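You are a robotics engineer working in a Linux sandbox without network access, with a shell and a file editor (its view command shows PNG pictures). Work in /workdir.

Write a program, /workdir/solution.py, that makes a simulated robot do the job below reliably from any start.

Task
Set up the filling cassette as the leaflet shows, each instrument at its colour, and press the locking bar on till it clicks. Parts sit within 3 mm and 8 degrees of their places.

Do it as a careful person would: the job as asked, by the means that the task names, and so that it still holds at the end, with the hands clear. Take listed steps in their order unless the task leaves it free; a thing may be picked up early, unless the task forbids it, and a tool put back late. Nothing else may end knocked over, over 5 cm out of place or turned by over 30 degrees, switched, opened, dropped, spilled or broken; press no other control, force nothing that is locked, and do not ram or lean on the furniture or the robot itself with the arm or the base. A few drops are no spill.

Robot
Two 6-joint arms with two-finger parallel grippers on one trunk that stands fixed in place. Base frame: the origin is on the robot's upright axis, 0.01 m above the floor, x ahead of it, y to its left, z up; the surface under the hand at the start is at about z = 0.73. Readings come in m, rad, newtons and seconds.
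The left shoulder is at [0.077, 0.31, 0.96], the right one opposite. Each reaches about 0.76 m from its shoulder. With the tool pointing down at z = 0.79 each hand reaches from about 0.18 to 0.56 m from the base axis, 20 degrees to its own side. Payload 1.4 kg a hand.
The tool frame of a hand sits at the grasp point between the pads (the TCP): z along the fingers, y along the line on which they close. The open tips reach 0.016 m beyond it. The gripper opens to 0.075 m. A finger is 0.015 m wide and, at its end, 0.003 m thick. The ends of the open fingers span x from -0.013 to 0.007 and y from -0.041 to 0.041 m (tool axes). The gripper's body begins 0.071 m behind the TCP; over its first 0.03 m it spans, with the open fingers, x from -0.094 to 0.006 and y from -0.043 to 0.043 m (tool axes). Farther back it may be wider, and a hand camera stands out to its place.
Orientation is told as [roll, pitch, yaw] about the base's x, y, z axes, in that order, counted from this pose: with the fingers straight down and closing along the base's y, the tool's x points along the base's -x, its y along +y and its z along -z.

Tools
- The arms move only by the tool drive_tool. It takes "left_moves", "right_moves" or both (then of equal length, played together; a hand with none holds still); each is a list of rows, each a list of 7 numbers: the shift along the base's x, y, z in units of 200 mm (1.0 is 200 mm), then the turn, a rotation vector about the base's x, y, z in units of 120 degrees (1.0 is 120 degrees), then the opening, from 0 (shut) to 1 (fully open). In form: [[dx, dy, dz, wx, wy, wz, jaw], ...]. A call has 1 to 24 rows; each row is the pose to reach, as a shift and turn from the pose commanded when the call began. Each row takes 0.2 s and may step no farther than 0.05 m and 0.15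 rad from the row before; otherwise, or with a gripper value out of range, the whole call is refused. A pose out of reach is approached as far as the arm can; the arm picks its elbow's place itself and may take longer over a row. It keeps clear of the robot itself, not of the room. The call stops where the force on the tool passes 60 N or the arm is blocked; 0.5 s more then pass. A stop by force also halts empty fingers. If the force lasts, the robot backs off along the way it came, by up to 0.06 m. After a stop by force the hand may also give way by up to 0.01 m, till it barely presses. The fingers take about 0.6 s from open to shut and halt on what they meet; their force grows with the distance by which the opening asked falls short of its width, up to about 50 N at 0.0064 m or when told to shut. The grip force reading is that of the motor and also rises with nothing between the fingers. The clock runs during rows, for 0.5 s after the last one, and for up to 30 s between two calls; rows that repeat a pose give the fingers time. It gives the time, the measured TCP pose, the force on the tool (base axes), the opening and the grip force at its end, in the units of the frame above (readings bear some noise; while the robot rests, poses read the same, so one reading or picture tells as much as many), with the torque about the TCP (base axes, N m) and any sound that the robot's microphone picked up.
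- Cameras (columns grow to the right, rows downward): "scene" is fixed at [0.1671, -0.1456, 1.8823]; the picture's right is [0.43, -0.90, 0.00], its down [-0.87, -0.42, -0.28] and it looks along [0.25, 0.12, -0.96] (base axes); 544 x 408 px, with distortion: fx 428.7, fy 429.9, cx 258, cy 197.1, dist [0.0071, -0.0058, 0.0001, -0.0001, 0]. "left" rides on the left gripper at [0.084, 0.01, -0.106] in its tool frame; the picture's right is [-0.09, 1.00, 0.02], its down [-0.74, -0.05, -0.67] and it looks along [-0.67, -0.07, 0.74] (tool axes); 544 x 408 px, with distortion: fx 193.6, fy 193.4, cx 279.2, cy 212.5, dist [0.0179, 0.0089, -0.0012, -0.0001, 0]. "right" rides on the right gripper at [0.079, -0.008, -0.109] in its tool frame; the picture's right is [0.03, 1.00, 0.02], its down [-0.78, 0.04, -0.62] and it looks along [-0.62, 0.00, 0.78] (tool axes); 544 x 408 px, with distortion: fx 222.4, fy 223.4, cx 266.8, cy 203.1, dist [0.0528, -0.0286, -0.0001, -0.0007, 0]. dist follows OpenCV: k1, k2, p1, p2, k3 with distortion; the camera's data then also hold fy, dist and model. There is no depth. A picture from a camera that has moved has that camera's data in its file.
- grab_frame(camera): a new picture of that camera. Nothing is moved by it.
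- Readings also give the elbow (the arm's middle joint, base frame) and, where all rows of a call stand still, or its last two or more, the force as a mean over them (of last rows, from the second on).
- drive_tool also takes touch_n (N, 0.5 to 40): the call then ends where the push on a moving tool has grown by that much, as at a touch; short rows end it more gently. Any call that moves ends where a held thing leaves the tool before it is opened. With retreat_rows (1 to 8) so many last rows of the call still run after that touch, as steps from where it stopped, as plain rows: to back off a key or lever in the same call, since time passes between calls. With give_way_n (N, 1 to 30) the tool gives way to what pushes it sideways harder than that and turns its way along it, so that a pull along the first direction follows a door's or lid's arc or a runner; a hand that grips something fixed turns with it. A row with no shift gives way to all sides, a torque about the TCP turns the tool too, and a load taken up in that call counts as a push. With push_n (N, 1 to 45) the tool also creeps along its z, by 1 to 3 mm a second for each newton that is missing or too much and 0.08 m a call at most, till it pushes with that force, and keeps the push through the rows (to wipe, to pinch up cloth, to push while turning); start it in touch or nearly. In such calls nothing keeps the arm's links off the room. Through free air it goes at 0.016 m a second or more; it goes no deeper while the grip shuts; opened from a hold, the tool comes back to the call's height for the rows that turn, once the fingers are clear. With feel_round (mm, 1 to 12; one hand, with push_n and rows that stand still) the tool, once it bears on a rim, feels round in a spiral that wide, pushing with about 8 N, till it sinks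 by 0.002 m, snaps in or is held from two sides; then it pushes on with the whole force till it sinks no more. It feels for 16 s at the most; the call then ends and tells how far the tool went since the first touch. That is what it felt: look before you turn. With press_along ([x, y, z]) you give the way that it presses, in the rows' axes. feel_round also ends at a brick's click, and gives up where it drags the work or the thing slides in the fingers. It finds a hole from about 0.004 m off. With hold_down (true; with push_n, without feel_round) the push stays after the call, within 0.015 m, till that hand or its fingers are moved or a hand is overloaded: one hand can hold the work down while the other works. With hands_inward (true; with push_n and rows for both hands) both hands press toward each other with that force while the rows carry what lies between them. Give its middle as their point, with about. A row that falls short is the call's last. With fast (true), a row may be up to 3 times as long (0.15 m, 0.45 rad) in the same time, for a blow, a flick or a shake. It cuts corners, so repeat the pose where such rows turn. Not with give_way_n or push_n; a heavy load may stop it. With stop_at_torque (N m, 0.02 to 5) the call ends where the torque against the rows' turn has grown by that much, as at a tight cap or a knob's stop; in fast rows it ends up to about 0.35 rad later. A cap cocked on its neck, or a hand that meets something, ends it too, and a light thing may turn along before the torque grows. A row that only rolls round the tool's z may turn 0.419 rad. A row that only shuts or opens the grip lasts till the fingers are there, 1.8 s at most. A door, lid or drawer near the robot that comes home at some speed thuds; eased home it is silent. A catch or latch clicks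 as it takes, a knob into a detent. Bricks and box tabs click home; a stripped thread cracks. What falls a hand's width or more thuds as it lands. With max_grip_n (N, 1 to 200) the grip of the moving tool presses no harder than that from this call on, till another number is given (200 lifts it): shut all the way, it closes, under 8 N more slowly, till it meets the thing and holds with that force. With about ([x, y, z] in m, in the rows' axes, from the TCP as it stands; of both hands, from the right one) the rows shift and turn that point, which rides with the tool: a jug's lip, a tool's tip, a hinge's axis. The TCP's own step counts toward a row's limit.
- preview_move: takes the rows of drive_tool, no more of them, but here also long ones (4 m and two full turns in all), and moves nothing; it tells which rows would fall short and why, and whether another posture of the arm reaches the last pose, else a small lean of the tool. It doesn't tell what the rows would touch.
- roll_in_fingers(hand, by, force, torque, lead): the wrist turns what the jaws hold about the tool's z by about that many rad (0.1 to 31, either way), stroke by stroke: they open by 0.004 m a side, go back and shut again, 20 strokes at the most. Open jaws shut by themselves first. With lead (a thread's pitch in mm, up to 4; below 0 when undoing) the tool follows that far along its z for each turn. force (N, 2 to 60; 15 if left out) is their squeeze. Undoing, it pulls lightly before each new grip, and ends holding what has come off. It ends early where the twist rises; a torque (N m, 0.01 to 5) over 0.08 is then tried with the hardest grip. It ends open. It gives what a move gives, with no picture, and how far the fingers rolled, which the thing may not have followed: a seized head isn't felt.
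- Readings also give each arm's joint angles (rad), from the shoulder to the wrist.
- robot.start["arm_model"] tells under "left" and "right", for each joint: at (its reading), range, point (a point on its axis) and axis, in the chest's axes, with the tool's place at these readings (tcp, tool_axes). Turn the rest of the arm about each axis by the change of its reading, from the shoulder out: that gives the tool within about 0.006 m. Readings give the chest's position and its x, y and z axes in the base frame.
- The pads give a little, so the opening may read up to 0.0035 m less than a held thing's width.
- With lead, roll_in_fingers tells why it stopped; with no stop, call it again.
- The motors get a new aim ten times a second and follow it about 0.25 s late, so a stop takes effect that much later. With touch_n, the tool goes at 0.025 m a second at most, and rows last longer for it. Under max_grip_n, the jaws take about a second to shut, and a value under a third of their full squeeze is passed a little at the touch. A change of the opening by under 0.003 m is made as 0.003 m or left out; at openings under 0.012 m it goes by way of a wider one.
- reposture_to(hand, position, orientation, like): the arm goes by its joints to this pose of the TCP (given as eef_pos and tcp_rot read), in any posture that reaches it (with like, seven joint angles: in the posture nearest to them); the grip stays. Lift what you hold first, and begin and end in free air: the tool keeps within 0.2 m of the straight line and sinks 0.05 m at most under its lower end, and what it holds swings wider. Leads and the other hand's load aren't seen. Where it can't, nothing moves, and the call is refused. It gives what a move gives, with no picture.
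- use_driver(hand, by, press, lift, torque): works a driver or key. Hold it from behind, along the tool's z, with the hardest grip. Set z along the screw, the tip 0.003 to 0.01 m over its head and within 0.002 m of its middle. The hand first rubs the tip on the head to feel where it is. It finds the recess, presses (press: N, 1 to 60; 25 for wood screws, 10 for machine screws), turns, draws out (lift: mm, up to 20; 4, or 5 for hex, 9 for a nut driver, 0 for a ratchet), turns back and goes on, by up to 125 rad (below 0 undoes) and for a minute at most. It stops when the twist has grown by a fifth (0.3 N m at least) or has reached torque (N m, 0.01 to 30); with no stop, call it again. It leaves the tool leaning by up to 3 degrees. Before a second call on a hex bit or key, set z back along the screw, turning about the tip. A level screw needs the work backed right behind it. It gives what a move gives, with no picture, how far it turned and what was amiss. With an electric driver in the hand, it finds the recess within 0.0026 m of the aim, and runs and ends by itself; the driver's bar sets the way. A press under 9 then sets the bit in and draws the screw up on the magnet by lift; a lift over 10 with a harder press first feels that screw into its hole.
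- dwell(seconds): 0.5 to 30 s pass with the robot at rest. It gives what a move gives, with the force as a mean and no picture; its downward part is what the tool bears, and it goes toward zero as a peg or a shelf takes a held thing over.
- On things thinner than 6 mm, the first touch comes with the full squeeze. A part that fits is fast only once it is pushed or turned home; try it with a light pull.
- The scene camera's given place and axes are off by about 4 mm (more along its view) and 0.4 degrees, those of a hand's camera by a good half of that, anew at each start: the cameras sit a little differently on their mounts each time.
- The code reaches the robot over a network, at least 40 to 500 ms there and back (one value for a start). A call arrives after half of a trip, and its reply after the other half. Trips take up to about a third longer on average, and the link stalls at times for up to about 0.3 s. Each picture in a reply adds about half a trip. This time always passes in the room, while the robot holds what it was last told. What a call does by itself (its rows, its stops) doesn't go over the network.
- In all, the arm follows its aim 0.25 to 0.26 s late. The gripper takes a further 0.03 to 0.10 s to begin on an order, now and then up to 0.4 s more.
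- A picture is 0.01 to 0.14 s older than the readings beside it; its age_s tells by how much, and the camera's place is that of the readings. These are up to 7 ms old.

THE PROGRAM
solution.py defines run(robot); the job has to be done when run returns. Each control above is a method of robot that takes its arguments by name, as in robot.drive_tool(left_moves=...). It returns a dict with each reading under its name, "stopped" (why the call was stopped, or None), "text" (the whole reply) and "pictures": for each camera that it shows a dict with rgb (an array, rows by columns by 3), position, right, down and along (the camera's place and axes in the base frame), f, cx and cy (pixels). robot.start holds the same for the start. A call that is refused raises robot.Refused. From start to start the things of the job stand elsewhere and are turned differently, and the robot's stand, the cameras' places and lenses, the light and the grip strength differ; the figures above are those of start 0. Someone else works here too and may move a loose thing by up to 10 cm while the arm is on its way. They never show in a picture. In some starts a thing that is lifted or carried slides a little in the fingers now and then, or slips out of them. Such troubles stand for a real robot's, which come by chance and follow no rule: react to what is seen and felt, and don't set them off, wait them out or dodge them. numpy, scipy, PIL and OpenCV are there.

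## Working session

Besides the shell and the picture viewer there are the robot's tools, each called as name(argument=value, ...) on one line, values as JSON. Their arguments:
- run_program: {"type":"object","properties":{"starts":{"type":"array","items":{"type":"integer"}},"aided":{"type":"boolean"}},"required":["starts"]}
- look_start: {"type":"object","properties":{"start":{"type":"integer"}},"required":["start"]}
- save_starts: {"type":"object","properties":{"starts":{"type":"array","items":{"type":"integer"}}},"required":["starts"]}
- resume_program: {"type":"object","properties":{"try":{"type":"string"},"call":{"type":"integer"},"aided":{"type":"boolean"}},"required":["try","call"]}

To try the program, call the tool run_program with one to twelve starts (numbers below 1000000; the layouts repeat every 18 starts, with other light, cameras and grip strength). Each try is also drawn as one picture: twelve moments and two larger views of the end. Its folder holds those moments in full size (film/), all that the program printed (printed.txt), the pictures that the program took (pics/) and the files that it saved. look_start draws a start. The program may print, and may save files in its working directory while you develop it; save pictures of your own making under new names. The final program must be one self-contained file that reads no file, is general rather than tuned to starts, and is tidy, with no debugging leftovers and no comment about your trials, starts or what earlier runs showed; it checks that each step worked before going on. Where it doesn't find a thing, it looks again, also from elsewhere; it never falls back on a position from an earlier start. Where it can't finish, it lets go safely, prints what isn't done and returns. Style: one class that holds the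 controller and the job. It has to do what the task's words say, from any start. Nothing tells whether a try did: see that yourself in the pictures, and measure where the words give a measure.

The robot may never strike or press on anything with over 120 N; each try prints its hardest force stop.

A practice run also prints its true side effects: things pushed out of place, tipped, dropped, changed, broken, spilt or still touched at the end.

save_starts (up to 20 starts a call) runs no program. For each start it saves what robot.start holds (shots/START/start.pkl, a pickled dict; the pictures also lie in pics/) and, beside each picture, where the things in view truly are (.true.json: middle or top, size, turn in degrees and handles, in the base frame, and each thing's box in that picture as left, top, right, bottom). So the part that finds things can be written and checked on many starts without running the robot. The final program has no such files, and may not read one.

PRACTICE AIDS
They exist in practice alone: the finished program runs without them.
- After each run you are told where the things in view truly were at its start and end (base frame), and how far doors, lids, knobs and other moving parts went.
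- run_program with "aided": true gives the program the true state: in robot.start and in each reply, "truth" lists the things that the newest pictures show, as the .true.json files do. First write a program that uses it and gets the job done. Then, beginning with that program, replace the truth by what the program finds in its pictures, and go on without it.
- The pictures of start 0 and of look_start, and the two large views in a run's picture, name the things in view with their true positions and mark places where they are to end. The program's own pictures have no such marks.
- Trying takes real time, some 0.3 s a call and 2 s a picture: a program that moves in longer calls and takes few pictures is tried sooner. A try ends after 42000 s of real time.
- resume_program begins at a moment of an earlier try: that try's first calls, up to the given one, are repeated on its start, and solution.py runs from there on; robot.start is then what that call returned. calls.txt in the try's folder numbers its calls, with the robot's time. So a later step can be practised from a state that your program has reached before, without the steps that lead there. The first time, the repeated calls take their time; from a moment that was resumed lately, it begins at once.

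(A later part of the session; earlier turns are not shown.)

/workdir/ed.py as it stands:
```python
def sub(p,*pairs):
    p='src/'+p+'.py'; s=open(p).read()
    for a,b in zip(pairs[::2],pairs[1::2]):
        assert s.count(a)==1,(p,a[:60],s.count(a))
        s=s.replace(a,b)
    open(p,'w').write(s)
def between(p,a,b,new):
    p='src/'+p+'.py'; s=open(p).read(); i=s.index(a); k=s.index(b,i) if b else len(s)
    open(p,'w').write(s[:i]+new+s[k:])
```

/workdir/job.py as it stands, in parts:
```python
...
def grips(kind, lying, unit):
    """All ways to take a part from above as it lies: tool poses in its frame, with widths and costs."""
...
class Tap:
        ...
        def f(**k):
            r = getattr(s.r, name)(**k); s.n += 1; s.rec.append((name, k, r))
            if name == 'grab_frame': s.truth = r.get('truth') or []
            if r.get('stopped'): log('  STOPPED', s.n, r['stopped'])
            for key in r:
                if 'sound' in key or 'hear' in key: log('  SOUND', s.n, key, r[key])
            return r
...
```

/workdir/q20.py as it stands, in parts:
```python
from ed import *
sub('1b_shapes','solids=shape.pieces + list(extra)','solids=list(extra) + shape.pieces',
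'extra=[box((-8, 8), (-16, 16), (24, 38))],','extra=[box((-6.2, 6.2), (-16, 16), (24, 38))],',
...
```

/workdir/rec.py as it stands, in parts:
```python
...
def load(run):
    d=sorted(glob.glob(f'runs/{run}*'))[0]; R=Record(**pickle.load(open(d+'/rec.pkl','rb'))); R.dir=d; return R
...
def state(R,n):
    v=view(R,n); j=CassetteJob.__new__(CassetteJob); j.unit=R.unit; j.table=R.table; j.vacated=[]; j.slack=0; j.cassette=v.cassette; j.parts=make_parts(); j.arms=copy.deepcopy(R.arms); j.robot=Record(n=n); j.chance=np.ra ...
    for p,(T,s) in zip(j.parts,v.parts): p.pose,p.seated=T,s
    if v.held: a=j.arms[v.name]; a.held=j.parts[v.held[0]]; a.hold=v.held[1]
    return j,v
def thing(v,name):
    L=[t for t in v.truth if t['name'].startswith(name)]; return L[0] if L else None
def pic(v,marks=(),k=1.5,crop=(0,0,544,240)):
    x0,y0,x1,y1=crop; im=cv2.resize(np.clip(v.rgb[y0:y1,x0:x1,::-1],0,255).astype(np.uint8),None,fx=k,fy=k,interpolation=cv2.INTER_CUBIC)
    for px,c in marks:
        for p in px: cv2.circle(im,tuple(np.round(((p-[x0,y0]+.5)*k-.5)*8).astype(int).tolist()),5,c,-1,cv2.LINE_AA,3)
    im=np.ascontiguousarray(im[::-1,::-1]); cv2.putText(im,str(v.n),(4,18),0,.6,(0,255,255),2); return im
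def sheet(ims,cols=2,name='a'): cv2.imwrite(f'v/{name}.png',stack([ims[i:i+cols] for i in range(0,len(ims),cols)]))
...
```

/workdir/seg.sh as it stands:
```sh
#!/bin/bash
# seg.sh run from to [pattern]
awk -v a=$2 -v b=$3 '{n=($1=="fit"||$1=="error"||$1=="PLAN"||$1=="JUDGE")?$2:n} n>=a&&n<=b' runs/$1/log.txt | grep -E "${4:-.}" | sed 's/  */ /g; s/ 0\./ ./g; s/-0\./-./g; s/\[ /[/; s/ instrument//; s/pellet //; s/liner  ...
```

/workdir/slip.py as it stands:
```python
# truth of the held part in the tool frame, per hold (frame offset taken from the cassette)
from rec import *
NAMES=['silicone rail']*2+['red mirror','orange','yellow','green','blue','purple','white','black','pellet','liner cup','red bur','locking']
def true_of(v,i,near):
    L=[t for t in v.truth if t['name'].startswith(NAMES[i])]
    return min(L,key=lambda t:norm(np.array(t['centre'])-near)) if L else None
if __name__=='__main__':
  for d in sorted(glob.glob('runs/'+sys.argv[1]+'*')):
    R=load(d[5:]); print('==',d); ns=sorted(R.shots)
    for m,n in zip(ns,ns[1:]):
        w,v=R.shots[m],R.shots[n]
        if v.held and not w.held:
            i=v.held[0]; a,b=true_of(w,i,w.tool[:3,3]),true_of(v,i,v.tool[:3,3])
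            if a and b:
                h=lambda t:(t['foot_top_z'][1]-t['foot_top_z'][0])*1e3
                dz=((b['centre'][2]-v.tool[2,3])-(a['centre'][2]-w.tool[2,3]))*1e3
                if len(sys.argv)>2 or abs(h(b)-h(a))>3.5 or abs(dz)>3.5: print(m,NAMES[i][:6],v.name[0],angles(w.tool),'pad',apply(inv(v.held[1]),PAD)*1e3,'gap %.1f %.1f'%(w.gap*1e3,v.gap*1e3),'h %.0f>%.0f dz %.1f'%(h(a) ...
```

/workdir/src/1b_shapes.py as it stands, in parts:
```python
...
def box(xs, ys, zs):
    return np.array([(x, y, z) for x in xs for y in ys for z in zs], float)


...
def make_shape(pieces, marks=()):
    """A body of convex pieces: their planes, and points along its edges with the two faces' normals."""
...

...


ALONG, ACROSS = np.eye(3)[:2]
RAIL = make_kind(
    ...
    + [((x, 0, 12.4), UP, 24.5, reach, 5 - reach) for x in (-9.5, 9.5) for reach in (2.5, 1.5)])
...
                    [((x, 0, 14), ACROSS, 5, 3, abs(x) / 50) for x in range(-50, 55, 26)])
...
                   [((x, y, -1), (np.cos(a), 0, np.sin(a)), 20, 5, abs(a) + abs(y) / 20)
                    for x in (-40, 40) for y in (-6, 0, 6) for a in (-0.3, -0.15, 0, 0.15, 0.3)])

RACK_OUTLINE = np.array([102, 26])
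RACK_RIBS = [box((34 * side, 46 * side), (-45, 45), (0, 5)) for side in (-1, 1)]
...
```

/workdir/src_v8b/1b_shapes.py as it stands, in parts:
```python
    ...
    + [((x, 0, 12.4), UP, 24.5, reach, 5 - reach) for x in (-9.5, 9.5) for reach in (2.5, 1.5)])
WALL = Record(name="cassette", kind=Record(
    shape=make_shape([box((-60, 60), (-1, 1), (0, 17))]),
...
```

run_program(starts=[49,50,51,52,53,54,55,60], aided=true)

```text
start 49: the program ran to its end; ended at 511 s after 290 calls; force stops 0; side effects: none; picture: runs/033_start49/film.png
truly, at the start (base frame, m): filling cassette middle [0.456, -0.171, 0.75], turned -96.0 degrees; silicone rail middle [0.369, -0.463, 0.748], turned 81.0 degrees; silicone rail middle [0.42, -0.495, 0.748], turned 93.0 degrees; red mirror middle [0.459, 0.107, 0.753], turned -89.0 degrees; orange explorer middle [0.457, 0.195, 0.753], turned -89.0 degrees; yellow pocket probe middle [0.461, 0.049, 0.753], turned -89.0 degrees; green excavator middle [0.456, 0.253, 0.753], turned -89.0 degrees; blue plugger middle [0.458, 0.166, 0.753], turned -89.0 degrees; purple burnisher middle [0.46, 0.078, 0.753], turned -89.0 degrees; white liner applicator middle [0.456, 0.224, 0.753], turned -89.0 degrees; black composite paddle middle [0.459, 0.136, 0.753], turned -89.0 degrees; red bur stand middle [0.503, -0.401, 0.757], turned 92.0 degrees; liner cup middle [0.533, -0.474, 0.752], turned -78.0 degrees; pellet holder middle [0.51, -0.536, 0.756], turned -170.0 degrees; locking bar middle [0.469, -0.476, 0.748], turned 97.0 degrees; grey drying tray middle [0.458, 0.151, 0.745], turned -89.0 degrees
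truly, at the end (base frame, m): filling cassette middle [0.456, -0.171, 0.75], turned -96.0 degrees; silicone rail middle [0.418, -0.143, 0.748], turned 84.0 degrees; silicone rail middle [0.499, -0.152, 0.748], turned 84.0 degrees; red mirror middle [0.469, -0.056, 0.753], turned -96.0 degrees; orange explorer middle [0.467, -0.082, 0.753], turned -96.0 degrees; yellow pocket probe middle [0.462, -0.108, 0.753], turned -96.0 degrees; green excavator middle [0.459, -0.135, 0.753], turned -96.0 degrees; blue plugger middle [0.457, -0.16, 0.753], turned -96.0 degrees; purple burnisher middle [0.451, -0.018, 0.737], turned 84.0 degrees; white liner applicator middle [0.456, 0.223, 0.753], turned -89.0 degrees; black composite paddle middle [0.459, 0.135, 0.753], turned -89.0 degrees; red bur stand middle [0.503, -0.401, 0.757], turned 92.0 degrees; liner cup middle [0.533, -0.474, 0.752], turned -78.0 degrees; pellet holder middle [0.51, -0.536, 0.756], turned -170.0 degrees; locking bar middle [0.469, -0.476, 0.748], turned 97.0 degrees; grey drying tray middle [0.458, 0.151, 0.745], turned -89.0 degrees
ine 1672, in drag
    moves = [move for T in places if (move := self.best_move(fixture, T, (change @ T)[None]))]
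                                              ~~~~~~~~~~~~~~^^^^^^^^^^^^^^^^^^^^^^^^^^^^^^^^
  File "solution.py", line 1518, in best_move
    tools, widths, costs = grips(part.kind, start, self.unit)
                           ~~~~~^^^^^^^^^^^^^^^^^^^^^^^^^^^^^
  File "solution.py", line 943, in grips
    for width in set(widths) if len(kind.solids) > 1 else ():
                                    ^^^^^^^^^^^
AttributeError: 'types.SimpleNamespace' object has no attribute 'solids'

real 577 s, 290 calls, 97 pictures, not seated: ['purple instrument', 'white instrument', 'black instrument', 'pellet holder', 'liner cup', 'bur stand', 'locking bar']

start 50: the program ran to its end; ended at 1163 s after 659 calls; force stops 0; side effects: none; picture: runs/033_start50/film.png
truly, at the start (base frame, m): filling cassette middle [0.439, -0.115, 0.754], turned -84.0 degrees; silicone rail middle [0.39, -0.447, 0.752], turned -102.0 degrees; silicone rail middle [0.43, -0.435, 0.752], turned 77.0 degrees; red mirror middle [0.412, 0.15, 0.757], turned -82.0 degrees; orange explorer middle [0.4, 0.238, 0.757], turned -82.0 degrees; yellow pocket probe middle [0.421, 0.092, 0.757], turned -82.0 degrees; green excavator middle [0.404, 0.209, 0.757], turned 98.0 degrees; blue plugger middle [0.392, 0.296, 0.757], turned 98.0 degrees; purple burnisher middle [0.416, 0.121, 0.757], turned -82.0 degrees; white liner applicator middle [0.408, 0.179, 0.757], turned -82.0 degrees; black composite paddle middle [0.396, 0.267, 0.757], turned -82.0 degrees; red bur stand middle [0.529, -0.378, 0.761], turned 101.0 degrees; liner cup middle [0.524, -0.444, 0.756], turned 173.0 degrees; pellet holder middle [0.501, -0.53, 0.76], turned 8.0 degrees; locking bar middle [0.469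, -0.452, 0.752], turned 80.0 degrees; grey drying tray middle [0.406, 0.194, 0.749], turned -82.0 degrees
truly, at the end (base frame, m): filling cassette middle [0.439, -0.114, 0.754], turned -84.0 degrees; silicone rail middle [0.396, -0.094, 0.752], turned -84.0 degrees; silicone rail middle [0.477, -0.085, 0.752], turned 96.0 degrees; red mirror middle [0.425, 0.002, 0.757], turned -84.0 degrees; orange explorer middle [0.43, -0.024, 0.757], turned 97.0 degrees; yellow pocket probe middle [0.432, -0.05, 0.757], turned -84.0 degrees; green excavator middle [0.434, -0.077, 0.757], turned 96.0 degrees; blue plugger middle [0.438, -0.102, 0.757], turned 96.0 degrees; purple burnisher middle [0.439, -0.129, 0.757], turned -84.0 degrees; white liner applicator middle [0.444, -0.155, 0.757], turned -84.0 degrees; black composite paddle middle [0.447, -0.181, 0.757], turned 96.0 degrees; red bur stand middle [0.507, -0.227, 0.761], turned -84.0 degrees; liner cup middle [0.449, -0.233, 0.756], turned -102.0 degrees; pellet holder middle [0.391, -0.239, 0.76], turned 162.0 degrees; locking bar middle [0.436, -0.09, 0.773], turned 96.0 degrees; cream fittings tray middle [0.453, -0.449, 0.741], turned -100.0 degrees
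The cassette is set up, and the locking bar has clicked.
real 1237 s, 659 calls, 204 pictures, not seated: []

start 51: the program ran to its end; ended at 552 s after 325 calls; force stops 0; side effects: none; picture: runs/033_start51/film.png
truly, at the start (base frame, m): filling cassette middle [0.448, -0.131, 0.76], turned -98.0 degrees; silicone rail middle [0.361, -0.411, 0.759], turned 86.0 degrees; silicone rail middle [0.396, -0.449, 0.759], turned 90.0 degrees; red mirror middle [0.481, 0.109, 0.763], turned -96.0 degrees; orange explorer middle [0.491, 0.194, 0.763], turned -96.0 degrees; yellow pocket probe middle [0.475, 0.052, 0.763], turned -96.0 degrees; green excavator middle [0.497, 0.251, 0.763], turned -96.0 degrees; blue plugger middle [0.488, 0.166, 0.763], turned -96.0 degrees; purple burnisher middle [0.478, 0.081, 0.763], turned -96.0 degrees; white liner applicator middle [0.494, 0.222, 0.763], turned -96.0 degrees; black composite paddle middle [0.484, 0.137, 0.763], turned -96.0 degrees; red bur stand middle [0.517, -0.388, 0.768], turned -65.0 degrees; liner cup middle [0.516, -0.45, 0.763], turned -172.0 degrees; pellet holder middle [0.499, -0.487, 0.766], turned -65.0 degrees; locking bar middle [0.449, -0.424, 0.759], turned 79.0 degrees; cream fittings tray middle [0.431, -0.438, 0.748], turned -100.0 degrees
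truly, at the end (base frame, m): filling cassette middle [0.448, -0.131, 0.76], turned -98.0 degrees; silicone rail middle [0.491, -0.114, 0.758], turned 82.0 degrees; silicone rail middle [0.413, -0.102, 0.758], turned 82.0 degrees; red mirror middle [0.464, -0.019, 0.763], turned -99.0 degrees; orange explorer middle [0.46, -0.045, 0.763], turned -99.0 degrees; yellow pocket probe middle [0.457, -0.069, 0.763], turned -99.0 degrees; green excavator middle [0.454, -0.095, 0.763], turned -99.0 degrees; blue plugger middle [0.449, -0.121, 0.763], turned -99.0 degrees; purple burnisher middle [0.47, 0.015, 0.748], turned -98.0 degrees; white liner applicator middle [0.494, 0.222, 0.763], turned -96.0 degrees; black composite paddle middle [0.485, 0.137, 0.763], turned -96.0 degrees; red bur stand middle [0.517, -0.388, 0.768], turned -65.0 degrees; liner cup middle [0.516, -0.45, 0.763], turned -172.0 degrees; pellet holder middle [0.499, -0.487, 0.766], turned -65.0 degrees; locking bar middle [0.449, -0.424, 0.759], turned 79.0 degrees; grey drying tray middle [0.486, 0.152, 0.755], turned -96.0 degrees
ine 1672, in drag
    moves = [move for T in places if (move := self.best_move(fixture, T, (change @ T)[None]))]
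                                              ~~~~~~~~~~~~~~^^^^^^^^^^^^^^^^^^^^^^^^^^^^^^^^
  File "solution.py", line 1518, in best_move
    tools, widths, costs = grips(part.kind, start, self.unit)
                           ~~~~~^^^^^^^^^^^^^^^^^^^^^^^^^^^^^
  File "solution.py", line 943, in grips
    for width in set(widths) if len(kind.solids) > 1 else ():
                                    ^^^^^^^^^^^
AttributeError: 'types.SimpleNamespace' object has no attribute 'solids'

real 630 s, 325 calls, 110 pictures, not seated: ['purple instrument', 'white instrument', 'black instrument', 'pellet holder', 'liner cup', 'bur stand', 'locking bar']

start 52: the program ran to its end; ended at 1489 s after 769 calls; force stops 0; side effects: none; picture: runs/033_start52/film.png
truly, at the start (base frame, m): filling cassette middle [0.393, -0.106, 0.753], turned -88.0 degrees; silicone rail middle [0.305, -0.424, 0.751], turned 91.0 degrees; silicone rail middle [0.347, -0.399, 0.751], turned 93.0 degrees; red mirror middle [0.378, 0.154, 0.756], turned -91.0 degrees; orange explorer middle [0.382, 0.275, 0.756], turned 89.0 degrees; yellow pocket probe middle [0.377, 0.093, 0.756], turned -91.0 degrees; green excavator middle [0.382, 0.306, 0.756], turned -91.0 degrees; blue plugger middle [0.38, 0.215, 0.756], turned -91.0 degrees; purple burnisher middle [0.378, 0.123, 0.756], turned -91.0 degrees; white liner applicator middle [0.381, 0.246, 0.756], turned 89.0 degrees; black composite paddle middle [0.379, 0.184, 0.756], turned -91.0 degrees; red bur stand middle [0.441, -0.352, 0.76], turned 92.0 degrees; liner cup middle [0.458, -0.422, 0.755], turned -148.0 degrees; pellet holder middle [0.448, -0.476, 0.758], turned 180.0 degrees; locking bar middle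 [0.396, -0.433, 0.751], turned 94.0 degrees; grey drying tray middle [0.38, 0.199, 0.748], turned -91.0 degrees
truly, at the end (base frame, m): filling cassette middle [0.393, -0.106, 0.753], turned -88.0 degrees; silicone rail middle [0.35, -0.082, 0.751], turned 92.0 degrees; silicone rail middle [0.435, -0.079, 0.751], turned 92.0 degrees; red mirror middle [0.389, 0.015, 0.756], turned -88.0 degrees; orange explorer middle [0.389, -0.012, 0.756], turned 92.0 degrees; yellow pocket probe middle [0.39, -0.039, 0.756], turned -88.0 degrees; green excavator middle [0.392, -0.067, 0.756], turned -88.0 degrees; blue plugger middle [0.392, -0.094, 0.756], turned -88.0 degrees; purple burnisher middle [0.394, -0.122, 0.756], turned -88.0 degrees; white liner applicator middle [0.394, -0.149, 0.756], turned 92.0 degrees; black composite paddle middle [0.396, -0.177, 0.756], turned 92.0 degrees; red bur stand middle [0.456, -0.227, 0.761], turned 92.0 degrees; liner cup middle [0.394, -0.229, 0.755], turned -104.0 degrees; pellet holder middle [0.334, -0.23, 0.759], turned -179.0 degrees; locking bar middle [0.392, -0.08, 0.773], turned 92.0 degrees; cream fittings tray middle [0.388, -0.42, 0.739], turned -87.0 degrees
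The cassette is set up, and the locking bar has clicked.
real 1697 s, 769 calls, 253 pictures, not seated: []

start 53: the program ran to its end; ended at 435 s after 230 calls; force stops 0; side effects: none; picture: runs/033_start53/film.png
truly, at the start (base frame, m): filling cassette middle [0.468, -0.118, 0.768], turned -85.0 degrees; silicone rail middle [0.429, -0.41, 0.767], turned 102.0 degrees; silicone rail middle [0.478, -0.425, 0.767], turned 93.0 degrees; red mirror middle [0.449, 0.17, 0.772], turned -95.0 degrees; orange explorer middle [0.457, 0.258, 0.772], turned -95.0 degrees; yellow pocket probe middle [0.445, 0.109, 0.772], turned -95.0 degrees; green excavator middle [0.463, 0.319, 0.772], turned -95.0 degrees; blue plugger middle [0.455, 0.229, 0.772], turned -95.0 degrees; purple burnisher middle [0.46, 0.288, 0.772], turned 85.0 degrees; white liner applicator middle [0.447, 0.14, 0.772], turned 85.0 degrees; black composite paddle middle [0.452, 0.199, 0.772], turned -95.0 degrees; red bur stand middle [0.559, -0.34, 0.776], turned 87.0 degrees; liner cup middle [0.574, -0.389, 0.771], turned -20.0 degrees; pellet holder middle [0.56, -0.497, 0.774], turned -76.0 degrees; locking bar middle [0.509, -0.414, 0.767], turned 96.0 degrees; grey drying tray middle [0.454, 0.214, 0.763], turned -95.0 degrees
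truly, at the end (base frame, m): filling cassette middle [0.468, -0.118, 0.768], turned -85.0 degrees; silicone rail middle [0.425, -0.097, 0.766], turned 95.0 degrees; silicone rail middle [0.508, -0.09, 0.766], turned 95.0 degrees; red mirror middle [0.458, 0.0, 0.771], turned -85.0 degrees; orange explorer middle [0.46, -0.027, 0.771], turned 95.0 degrees; yellow pocket probe middle [0.448, 0.078, 0.755], turned -96.0 degrees; green excavator middle [0.463, 0.319, 0.772], turned -95.0 degrees; blue plugger middle [0.455, 0.228, 0.772], turned -95.0 degrees; purple burnisher middle [0.46, 0.288, 0.772], turned 85.0 degrees; white liner applicator middle [0.447, 0.14, 0.772], turned 85.0 degrees; black composite paddle middle [0.452, 0.199, 0.772], turned -95.0 degrees; red bur stand middle [0.559, -0.34, 0.776], turned 87.0 degrees; liner cup middle [0.574, -0.389, 0.771], turned -20.0 degrees; pellet holder middle [0.56, -0.497, 0.774], turned -76.0 degrees; locking bar middle [0.509, -0.414, 0.767], turned 96.0 degrees; grey drying tray middle [0.454, 0.214, 0.763], turned -95.0 degrees
ine 1672, in drag
    moves = [move for T in places if (move := self.best_move(fixture, T, (change @ T)[None]))]
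                                              ~~~~~~~~~~~~~~^^^^^^^^^^^^^^^^^^^^^^^^^^^^^^^^
  File "solution.py", line 1518, in best_move
    tools, widths, costs = grips(part.kind, start, self.unit)
                           ~~~~~^^^^^^^^^^^^^^^^^^^^^^^^^^^^^
  File "solution.py", line 943, in grips
    for width in set(widths) if len(kind.solids) > 1 else ():
                                    ^^^^^^^^^^^
AttributeError: 'types.SimpleNamespace' object has no attribute 'solids'

real 507 s, 230 calls, 71 pictures, not seated: ['yellow instrument', 'green instrument', 'blue instrument', 'purple instrument', 'white instrument', 'black instrument', 'pellet holder', 'liner cup', 'bur stand', 'locking bar']

start 54: the program ran to its end; ended at 776 s after 425 calls; force stops 0; side effects: none; picture: runs/033_start54/film.png
truly, at the start (base frame, m): filling cassette middle [0.468, -0.162, 0.749], turned 98.0 degrees; silicone rail middle [0.468, -0.479, 0.747], turned 89.0 degrees; silicone rail middle [0.501, -0.474, 0.747], turned 93.0 degrees; red mirror middle [0.487, 0.116, 0.752], turned -84.0 degrees; orange explorer middle [0.478, 0.206, 0.752], turned -84.0 degrees; yellow pocket probe middle [0.494, 0.056, 0.752], turned -84.0 degrees; green excavator middle [0.471, 0.266, 0.752], turned -84.0 degrees; blue plugger middle [0.481, 0.176, 0.752], turned -84.0 degrees; purple burnisher middle [0.49, 0.086, 0.752], turned -84.0 degrees; white liner applicator middle [0.475, 0.235, 0.752], turned -84.0 degrees; black composite paddle middle [0.484, 0.145, 0.752], turned -84.0 degrees; red bur stand middle [0.608, -0.372, 0.756], turned 10.0 degrees; liner cup middle [0.587, -0.458, 0.751], turned -168.0 degrees; pellet holder middle [0.626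, -0.559, 0.754], turned -9.0 degrees; locking bar middle [0.546, -0.482, 0.747], turned 99.0 degrees; cream fittings tray middle [0.531, -0.473, 0.736], turned -87.0 degrees
truly, at the end (base frame, m): filling cassette middle [0.468, -0.163, 0.749], turned 98.0 degrees; silicone rail middle [0.513, -0.182, 0.747], turned 98.0 degrees; silicone rail middle [0.43, -0.193, 0.747], turned 98.0 degrees; red mirror middle [0.484, -0.281, 0.752], turned 98.0 degrees; orange explorer middle [0.479, -0.254, 0.752], turned -82.0 degrees; yellow pocket probe middle [0.477, -0.227, 0.752], turned -82.0 degrees; green excavator middle [0.472, -0.201, 0.752], turned -82.0 degrees; blue plugger middle [0.47, -0.174, 0.752], turned 98.0 degrees; purple burnisher middle [0.465, -0.148, 0.752], turned -82.0 degrees; white liner applicator middle [0.462, -0.121, 0.752], turned 98.0 degrees; black composite paddle middle [0.487, 0.002, 0.736], turned -82.0 degrees; red bur stand middle [0.608, -0.372, 0.756], turned 10.0 degrees; liner cup middle [0.587, -0.458, 0.751], turned -168.0 degrees; pellet holder middle [0.626, -0.559, 0.754], turned -9.0 degrees; locking bar middle [0.546, -0.482, 0.747], turned 99.0 degrees; grey drying tray middle [0.482, 0.161, 0.744], turned -84.0 degrees
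ine 1672, in drag
    moves = [move for T in places if (move := self.best_move(fixture, T, (change @ T)[None]))]
                                              ~~~~~~~~~~~~~~^^^^^^^^^^^^^^^^^^^^^^^^^^^^^^^^
  File "solution.py", line 1518, in best_move
    tools, widths, costs = grips(part.kind, start, self.unit)
                           ~~~~~^^^^^^^^^^^^^^^^^^^^^^^^^^^^^
  File "solution.py", line 943, in grips
    for width in set(widths) if len(kind.solids) > 1 else ():
                                    ^^^^^^^^^^^
AttributeError: 'types.SimpleNamespace' object has no attribute 'solids'

real 837 s, 425 calls, 138 pictures, not seated: ['black instrument', 'pellet holder', 'liner cup', 'bur stand', 'locking bar']

start 55: the program ran to its end; ended at 954 s after 461 calls; force stops 0; side effects: none; picture: runs/033_start55/film.png
truly, at the start (base frame, m): filling cassette middle [0.45, 0.002, 0.751], turned -86.0 degrees; silicone rail middle [0.385, -0.34, 0.749], turned 97.0 degrees; silicone rail middle [0.416, -0.331, 0.749], turned -79.0 degrees; red mirror middle [0.427, 0.271, 0.754], turned -79.0 degrees; orange explorer middle [0.41, 0.362, 0.754], turned -79.0 degrees; yellow pocket probe middle [0.439, 0.211, 0.754], turned -79.0 degrees; green excavator middle [0.399, 0.421, 0.754], turned -79.0 degrees; blue plugger middle [0.416, 0.332, 0.754], turned -79.0 degrees; purple burnisher middle [0.433, 0.241, 0.754], turned -79.0 degrees; white liner applicator middle [0.405, 0.391, 0.754], turned -79.0 degrees; black composite paddle middle [0.422, 0.301, 0.754], turned -79.0 degrees; red bur stand middle [0.515, -0.25, 0.758], turned 154.0 degrees; liner cup middle [0.506, -0.304, 0.753], turned 144.0 degrees; pellet holder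 middle [0.529, -0.395, 0.756], turned 120.0 degrees; locking bar middle [0.471, -0.321, 0.749], turned 95.0 degrees; grey drying tray middle [0.419, 0.316, 0.746], turned -79.0 degrees
truly, at the end (base frame, m): filling cassette middle [0.451, 0.002, 0.751], turned -86.0 degrees; silicone rail middle [0.407, 0.024, 0.749], turned 94.0 degrees; silicone rail middle [0.491, 0.03, 0.749], turned -86.0 degrees; red mirror middle [0.441, 0.123, 0.754], turned -86.0 degrees; orange explorer middle [0.445, 0.095, 0.754], turned -86.0 degrees; yellow pocket probe middle [0.446, 0.069, 0.754], turned -86.0 degrees; green excavator middle [0.448, 0.041, 0.754], turned -86.0 degrees; blue plugger middle [0.449, 0.014, 0.754], turned -86.0 degrees; purple burnisher middle [0.452, -0.013, 0.754], turned -86.0 degrees; white liner applicator middle [0.454, -0.042, 0.754], turned -86.0 degrees; black composite paddle middle [0.456, -0.069, 0.754], turned -86.0 degrees; red bur stand middle [0.515, -0.25, 0.758], turned 155.0 degrees; liner cup middle [0.506, -0.304, 0.753], turned 144.0 degrees; pellet holder middle [0.497, -0.2, 0.756], turned 161.0 degrees; locking bar middle [0.471, -0.321, 0.749], turned 95.0 degrees; cream fittings tray middle [0.455, -0.322, 0.738], turned -85.0 degrees
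Stopped: a pose is out of reach. Not done: pellet holder, liner cup, bur stand, locking bar.
real 1085 s, 461 calls, 156 pictures, not seated: ['pellet holder', 'liner cup', 'bur stand', 'locking bar']

start 60: the program ran to its end; ended at 1177 s after 715 calls; force stops 0; side effects: none; picture: runs/033_start60/film.png
truly, at the start (base frame, m): filling cassette middle [0.527, -0.026, 0.761], turned -83.0 degrees; silicone rail middle [0.463, -0.393, 0.759], turned 100.0 degrees; silicone rail middle [0.494, -0.381, 0.759], turned 98.0 degrees; red mirror middle [0.499, 0.244, 0.764], turned -92.0 degrees; orange explorer middle [0.504, 0.335, 0.764], turned -92.0 degrees; yellow pocket probe middle [0.498, 0.184, 0.764], turned -92.0 degrees; green excavator middle [0.506, 0.395, 0.764], turned -92.0 degrees; blue plugger middle [0.503, 0.305, 0.764], turned -92.0 degrees; purple burnisher middle [0.505, 0.364, 0.764], turned 88.0 degrees; white liner applicator middle [0.499, 0.214, 0.764], turned 88.0 degrees; black composite paddle middle [0.501, 0.274, 0.764], turned -92.0 degrees; red bur stand middle [0.582, -0.289, 0.768], turned 151.0 degrees; liner cup middle [0.591, -0.36, 0.763], turned -59.0 degrees; pellet holder middle [0.616, -0.434, 0.767], turned 88.0 degrees; locking bar middle [0.54, -0.352, 0.759], turned 103.0 degrees; cream fittings tray middle [0.525, -0.366, 0.748], turned -73.0 degrees
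truly, at the end (base frame, m): filling cassette middle [0.528, -0.026, 0.761], turned -84.0 degrees; silicone rail middle [0.484, -0.006, 0.759], turned 96.0 degrees; silicone rail middle [0.567, 0.003, 0.759], turned 96.0 degrees; red mirror middle [0.515, 0.093, 0.764], turned -84.0 degrees; orange explorer middle [0.517, 0.066, 0.764], turned 96.0 degrees; yellow pocket probe middle [0.52, 0.039, 0.764], turned -84.0 degrees; green excavator middle [0.523, 0.012, 0.764], turned -84.0 degrees; blue plugger middle [0.524, -0.015, 0.764], turned -84.0 degrees; purple burnisher middle [0.529, -0.042, 0.764], turned 96.0 degrees; white liner applicator middle [0.533, -0.068, 0.764], turned -84.0 degrees; black composite paddle middle [0.536, -0.095, 0.764], turned -83.0 degrees; red bur stand middle [0.599, -0.14, 0.768], turned 97.0 degrees; liner cup middle [0.539, -0.147, 0.763], turned -69.0 degrees; pellet holder middle [0.48, -0.154, 0.767], turned 169.0 degrees; locking bar middle [0.525, -0.001, 0.78], turned 97.0 degrees; cream fittings tray middle [0.525, -0.366, 0.748], turned -73.0 degrees
The cassette is set up, and the locking bar has clicked.
real 1294 s, 715 calls, 228 pictures, not seated: []
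```

```bash
cd /workdir && cat > q22.py <<'E'
from ed import *
between('1b_shapes','WALL = Record(','RACK_OUTLINE =','''WALL = make_fixture("cassette", box((-60, 60), (-1, 1), (0, 17)),
                    [((x, 0, 14), ACROSS, 5, 3, abs(x) / 50) for x in range(-50, 55, 26)])
RIB = make_fixture("drying tray", box((-46, 46), (-5, 5), (-16, 5)),
                   [((x, y, -1), (np.cos(a), 0, np.sin(a)), 20, 5, abs(a) + abs(y) / 20)
                    for x in (-40, 40) for y in (-6, 0, 6) for a in (-0.3, -0.15, 0, 0.15, 0.3)])

''')
sub('1b_shapes','''ALONG, ACROSS = np.eye''','''def make_fixture(name, body, grips):
    """A thing that is not carried, but may be gripped and drawn aside."""
    return Record(name=name, kind=Record(shape=make_shape([body]), solids=[body], grips=grips))


ALONG, ACROSS = np.eye''')
E
cat ed.py; grep -q make_fixture src/1b_shapes.py || python3 q22.py; grep -n "make_fixture" -A3 src/1b_shapes.py | tail -12; grep -n "RACK_OUTLINE" src/1b_shapes.py; ./build.sh full drop; OMP_NUM_THREADS=1 python3 -c "
from slip import *
print([len(grips(f.kind,np.eye(4),.001)[0]) for f in (WALL,RIB)])"; grep -v "^ *fit\|cassette \[\|error\|clear\|down \|search" runs/033_start55/log.txt | cut -c1-150 | tail -52
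```

```text
def sub(p,*pairs):
    p='src/'+p+'.py'; s=open(p).read()
    for a,b in zip(pairs[::2],pairs[1::2]):
        assert s.count(a)==1,(p,a[:60],s.count(a))
        s=s.replace(a,b)
    open(p,'w').write(s)
def between(p,a,b,new):
    p='src/'+p+'.py'; s=open(p).read(); i=s.index(a); k=s.index(b,i) if b else len(s)
    open(p,'w').write(s[:i]+new+s[k:])
105:def make_fixture(name, body, grips):
106-    """A thing that is not carried, but may be gripped and drawn aside."""
107-    return Record(name=name, kind=Record(shape=make_shape([body]), solids=[body], grips=grips))
108-
--
137:WALL = make_fixture("cassette", box((-60, 60), (-1, 1), (0, 17)),
138-                    [((x, 0, 14), ACROSS, 5, 3, abs(x) / 50) for x in range(-50, 55, 26)])
139:RIB = make_fixture("drying tray", box((-46, 46), (-5, 5), (-16, 5)),
140-                   [((x, y, -1), (np.cos(a), 0, np.sin(a)), 20, 5, abs(a) + abs(y) / 20)
141-                    for x in (-40, 40) for y in (-6, 0, 6) for a in (-0.3, -0.15, 0, 0.15, 0.3)])
142-
143:RACK_OUTLINE = np.array([102, 26])
[160, 960]
   gap -1.4 31.7
  JUDGE 365 black instrument True [ 0.4 -0.8 -0. ] 0.80
PLAN 365 pellet holder right yaw -15 pitch 5 roll 0 > yaw 50 pitch 5 roll 0 cost 0.1 [ 0.  -0.  21.3] 
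   at grasp [-0.   0.2  0.8  1.3 -2.3 -1.1]
   gap -1.4 21.1
DROP 377 pellet holder
SETBACK 377 dropped for a test
  found 383 pellet holder [ 385.7 -168.8  751.3] [-0.  1. -0.]
  confirm 385 [-0.18, -0.11]
  found 385 pellet holder [ 384.6 -161.5  757.1] [-0.  1.  0.]
PLAN 385 pellet holder right yaw 6 pitch -20 roll 13 > yaw -7 pitch 46 roll 5 cost 8.2 [-1.4  5.4 22.2] [ 396.9 -392.7  740.9]
   at grasp [ 0.3  0.2  1.3 -0.7  3.5 -3.7]
   gap -25.4 0.0
SETBACK 395 the pellet holder is not in the fingers
  found 400 pellet holder [394.2 -86.8 737.1] [-0. -0.  1.]
PLAN 400 pellet holder right yaw 75 pitch 10 roll 0 > yaw 50 pitch 10 roll 0 cost 0.8 [-0.  -0.  27.1] 
SETBACK 402 the pellet holder is not where it was
  found 404 pellet holder [ 519.5 -214.8  748.7] [-0.  1.  0.]
  confirm 406 [-0.52, -0.5, -0.54, -0.39]
  found 408 pellet holder [ 408.  -161.6  758.6] [0. 1. 0.]
  confirm 410 [-0.11, -0.14]
  found 410 pellet holder [ 409.6 -164.2  750.6] [ 0.  1. -0.]
PLAN 410 pellet holder right yaw 6 pitch 35 roll -0 > yaw -81 pitch -31 roll -0 cost 9.8 [ 0.   6.6 22.2] [ 378.6 -274.1  740.9]
SETBACK 412 the pellet holder is not where it was
  found 414 pellet holder [ 479.4 -153.4  753.5] [-0.  1.  0.]
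  confirm 416 [-0.45, -0.42]
  found 422 pellet holder [ 392.6 -113.3  741.2] [ 0.3 -0.1  0.9]
  confirm 424 [-0.19, -0.17]
  found 422 pellet holder [ 392.7 -113.3  741.2] [ 0.3 -0.1  0.9]
PLAN 424 pellet holder right yaw 28 pitch 15 roll -13 > yaw 51 pitch -1 roll 0 cost 0.4 [-0.  -0.  22.1] 
  JUDGE 426 pellet holder False [-1.9  1.   0. ] 0.29
SETBACK 426 the pellet holder is not where it was
  found 430 pellet holder [ 437.2 -160.   753.1] [0. 1. 0.]
  confirm 432 [-0.28, -0.27, 0.01, 0.0]
  found 432 pellet holder [ 420.6 -158.   748.8] [-0.  1. -0.]
PLAN 432 pellet holder right yaw -84 pitch -5 roll 0 > yaw -10 pitch -5 roll 0 cost 3.6 [-0.   3.4 17.9] [ 381.6 -256.4  749.1]
SETBACK 437 the pellet holder has moved
  found 443 pellet holder [ 435.3 -159.7  753.5] [-0.  1.  0.]
  confirm 445 [-0.34, -0.37]
  found 447 pellet holder [ 237.4 -140.4  750. ] [ 0.  1. -0.]
  confirm 449 [-0.33, -0.38, -0.18, -0.2]
  found 449 pellet holder [ 229.6 -119.8  742.9] [ 0.  1. -0.]
PLAN 449 pellet holder right yaw -84 pitch -30 roll 0 > yaw 9 pitch 36 roll 0 cost 4.9 [-0.   1.1 22.2] [ 387.7 -333.4  740.9]
SETBACK 450 a pose is out of reach
  found 452 pellet holder [ 173.2 -110.3  749.3] [ 0.  1. -0.]
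SETBACK 453 a pose is out of reach
  found 455 pellet holder [ 202.1 -115.3  744.9] [-0.  1. -0.]
  confirm 457 [-0.55, -0.59, -0.05, -0.04]
  found 457 pellet holder [217.3 -89.  741.1] [ 0.3 -0.1  0.9]
PLAN 457 pellet holder right yaw 44 pitch 15 roll -16 > yaw 50 pitch 4 roll 0 cost 0.3 [-0. -0. 22.] 
SETBACK 458 a pose is out of reach
GIVEUP 458 pellet holder a pose is out of reach
```

```bash
cd /workdir && cat > q23.py <<'E'
from slip import *
R=load('033_start55'); ims=[]
for n in (379,381,383,404,406,414):
    j,v=state(R,n); t=thing(v,'pellet'); c=thing(v,'filling'); print(n,t and (t['centre'],t['foot_top_z'],t['size']), c and (j.cassette[:2,3]-c['centre'][:2])*1e3, j.table)
    ims.append(pic(v,k=1.5,crop=(0,20,544,240)))
sheet(ims)
E
OMP_NUM_THREADS=1 python3 q23.py; grep "search pellet" runs/033_start55/log.txt | head -5; ./seg.sh 033_start55 379 379 | grep -v "NO$" | head -20;  ./seg.sh 033_start55 379 379 | wc -l
```

```text
379 ([0.497, -0.2, 0.756], [0.736, 0.776], [0.025, 0.025, 0.037]) [-5.   9.2] 0.7307408143474161
381 ([0.497, -0.2, 0.756], [0.736, 0.776], [0.025, 0.025, 0.037]) [-5.   9.2] 0.7307408143474161
383 ([0.497, -0.2, 0.756], [0.736, 0.776], [0.025, 0.025, 0.037]) [-5.   9.2] 0.7307408143474161
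404 ([0.497, -0.2, 0.756], [0.736, 0.776], [0.025, 0.025, 0.037]) [-5.7 10.9] 0.7307408143474161
406 ([0.497, -0.2, 0.756], [0.736, 0.776], [0.025, 0.025, 0.037]) [-5.7 10.9] 0.7307408143474161
414 ([0.497, -0.2, 0.756], [0.736, 0.776], [0.025, 0.025, 0.037]) [-5.7 10.9] 0.7307408143474161
 search pellet holder [ 460.9 -300.4]
 search pellet holder [ 458.6 -245.5]
 search pellet holder [ 528.6 -245.5]
 search pellet holder [ 383.6 -245.5]
 search pellet holder [ 385.8 -167.9]
 fit 379 cup [.9 -2.3 -.6 .4 .4 -. ] sh .66 e .73 t .24 f .64 
 fit 379 bur stand [-.7 -2.6 1.5 3.1 2.6 32.5] sh 1.00 e .81 t .82 f .91 
 fit 379 locking bar [-. -.6 1.1 -2.2 -2.1 -3. ] sh 1.00 e .71 t .55 f .87 
 fit 379 holder [-.4 .3 .8 .1 .1 -. ] sh .49 e .31 t .13 f .93 
 fit 379 holder [-1.1 .3 2.1 37.8 -55.4 -. ] sh .50 e .35 t .13 f .95 
 fit 379 holder None
 fit 379 holder None
 fit 379 holder [6.2 4.5 -4.2 1.6 19.9 75.5] sh .71 e .48 t -.06 f .74 
 fit 379 holder [3.3 1.1 -2.4 -.1 -.1 102.9] sh .86 e .43 t .12 f .92 
 fit 379 holder [1.6 -7.6 -2.5 -.2 -.1 103.2] sh .88 e .39 t .13 f .93 
 fit 379 holder [-6.2 -1.1 9.3 -218.5 183.4 -46.4] sh .57 e .42 t .07 f .88 
 fit 379 holder [-7. .1 10.5 -264.2 201. -121.7] sh .61 e .52 t .07 f .88 
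 fit 379 holder [.3 -.1 -2.7 -.2 -. 3.8] sh .86 e .34 t .12 f .92 
 fit 379 holder [5.5 -7. -2.9 . -. 99.6] sh .83 e .45 t .12 f .92 
 fit 379 holder [-.6 -.9 .4 .1 -. -. ] sh .57 e .36 t .14 f .94 
 fit 379 holder [-1.8 -2.1 1.9 31.7 -1.4 -. ] sh .56 e .35 t .13 f .93 
 fit 379 holder [-.2 -.1 -2.5 29.3 -63.2 . ] sh .74 e .31 t .12 f .92 
 search holder [528.6 -245.5]
76
```

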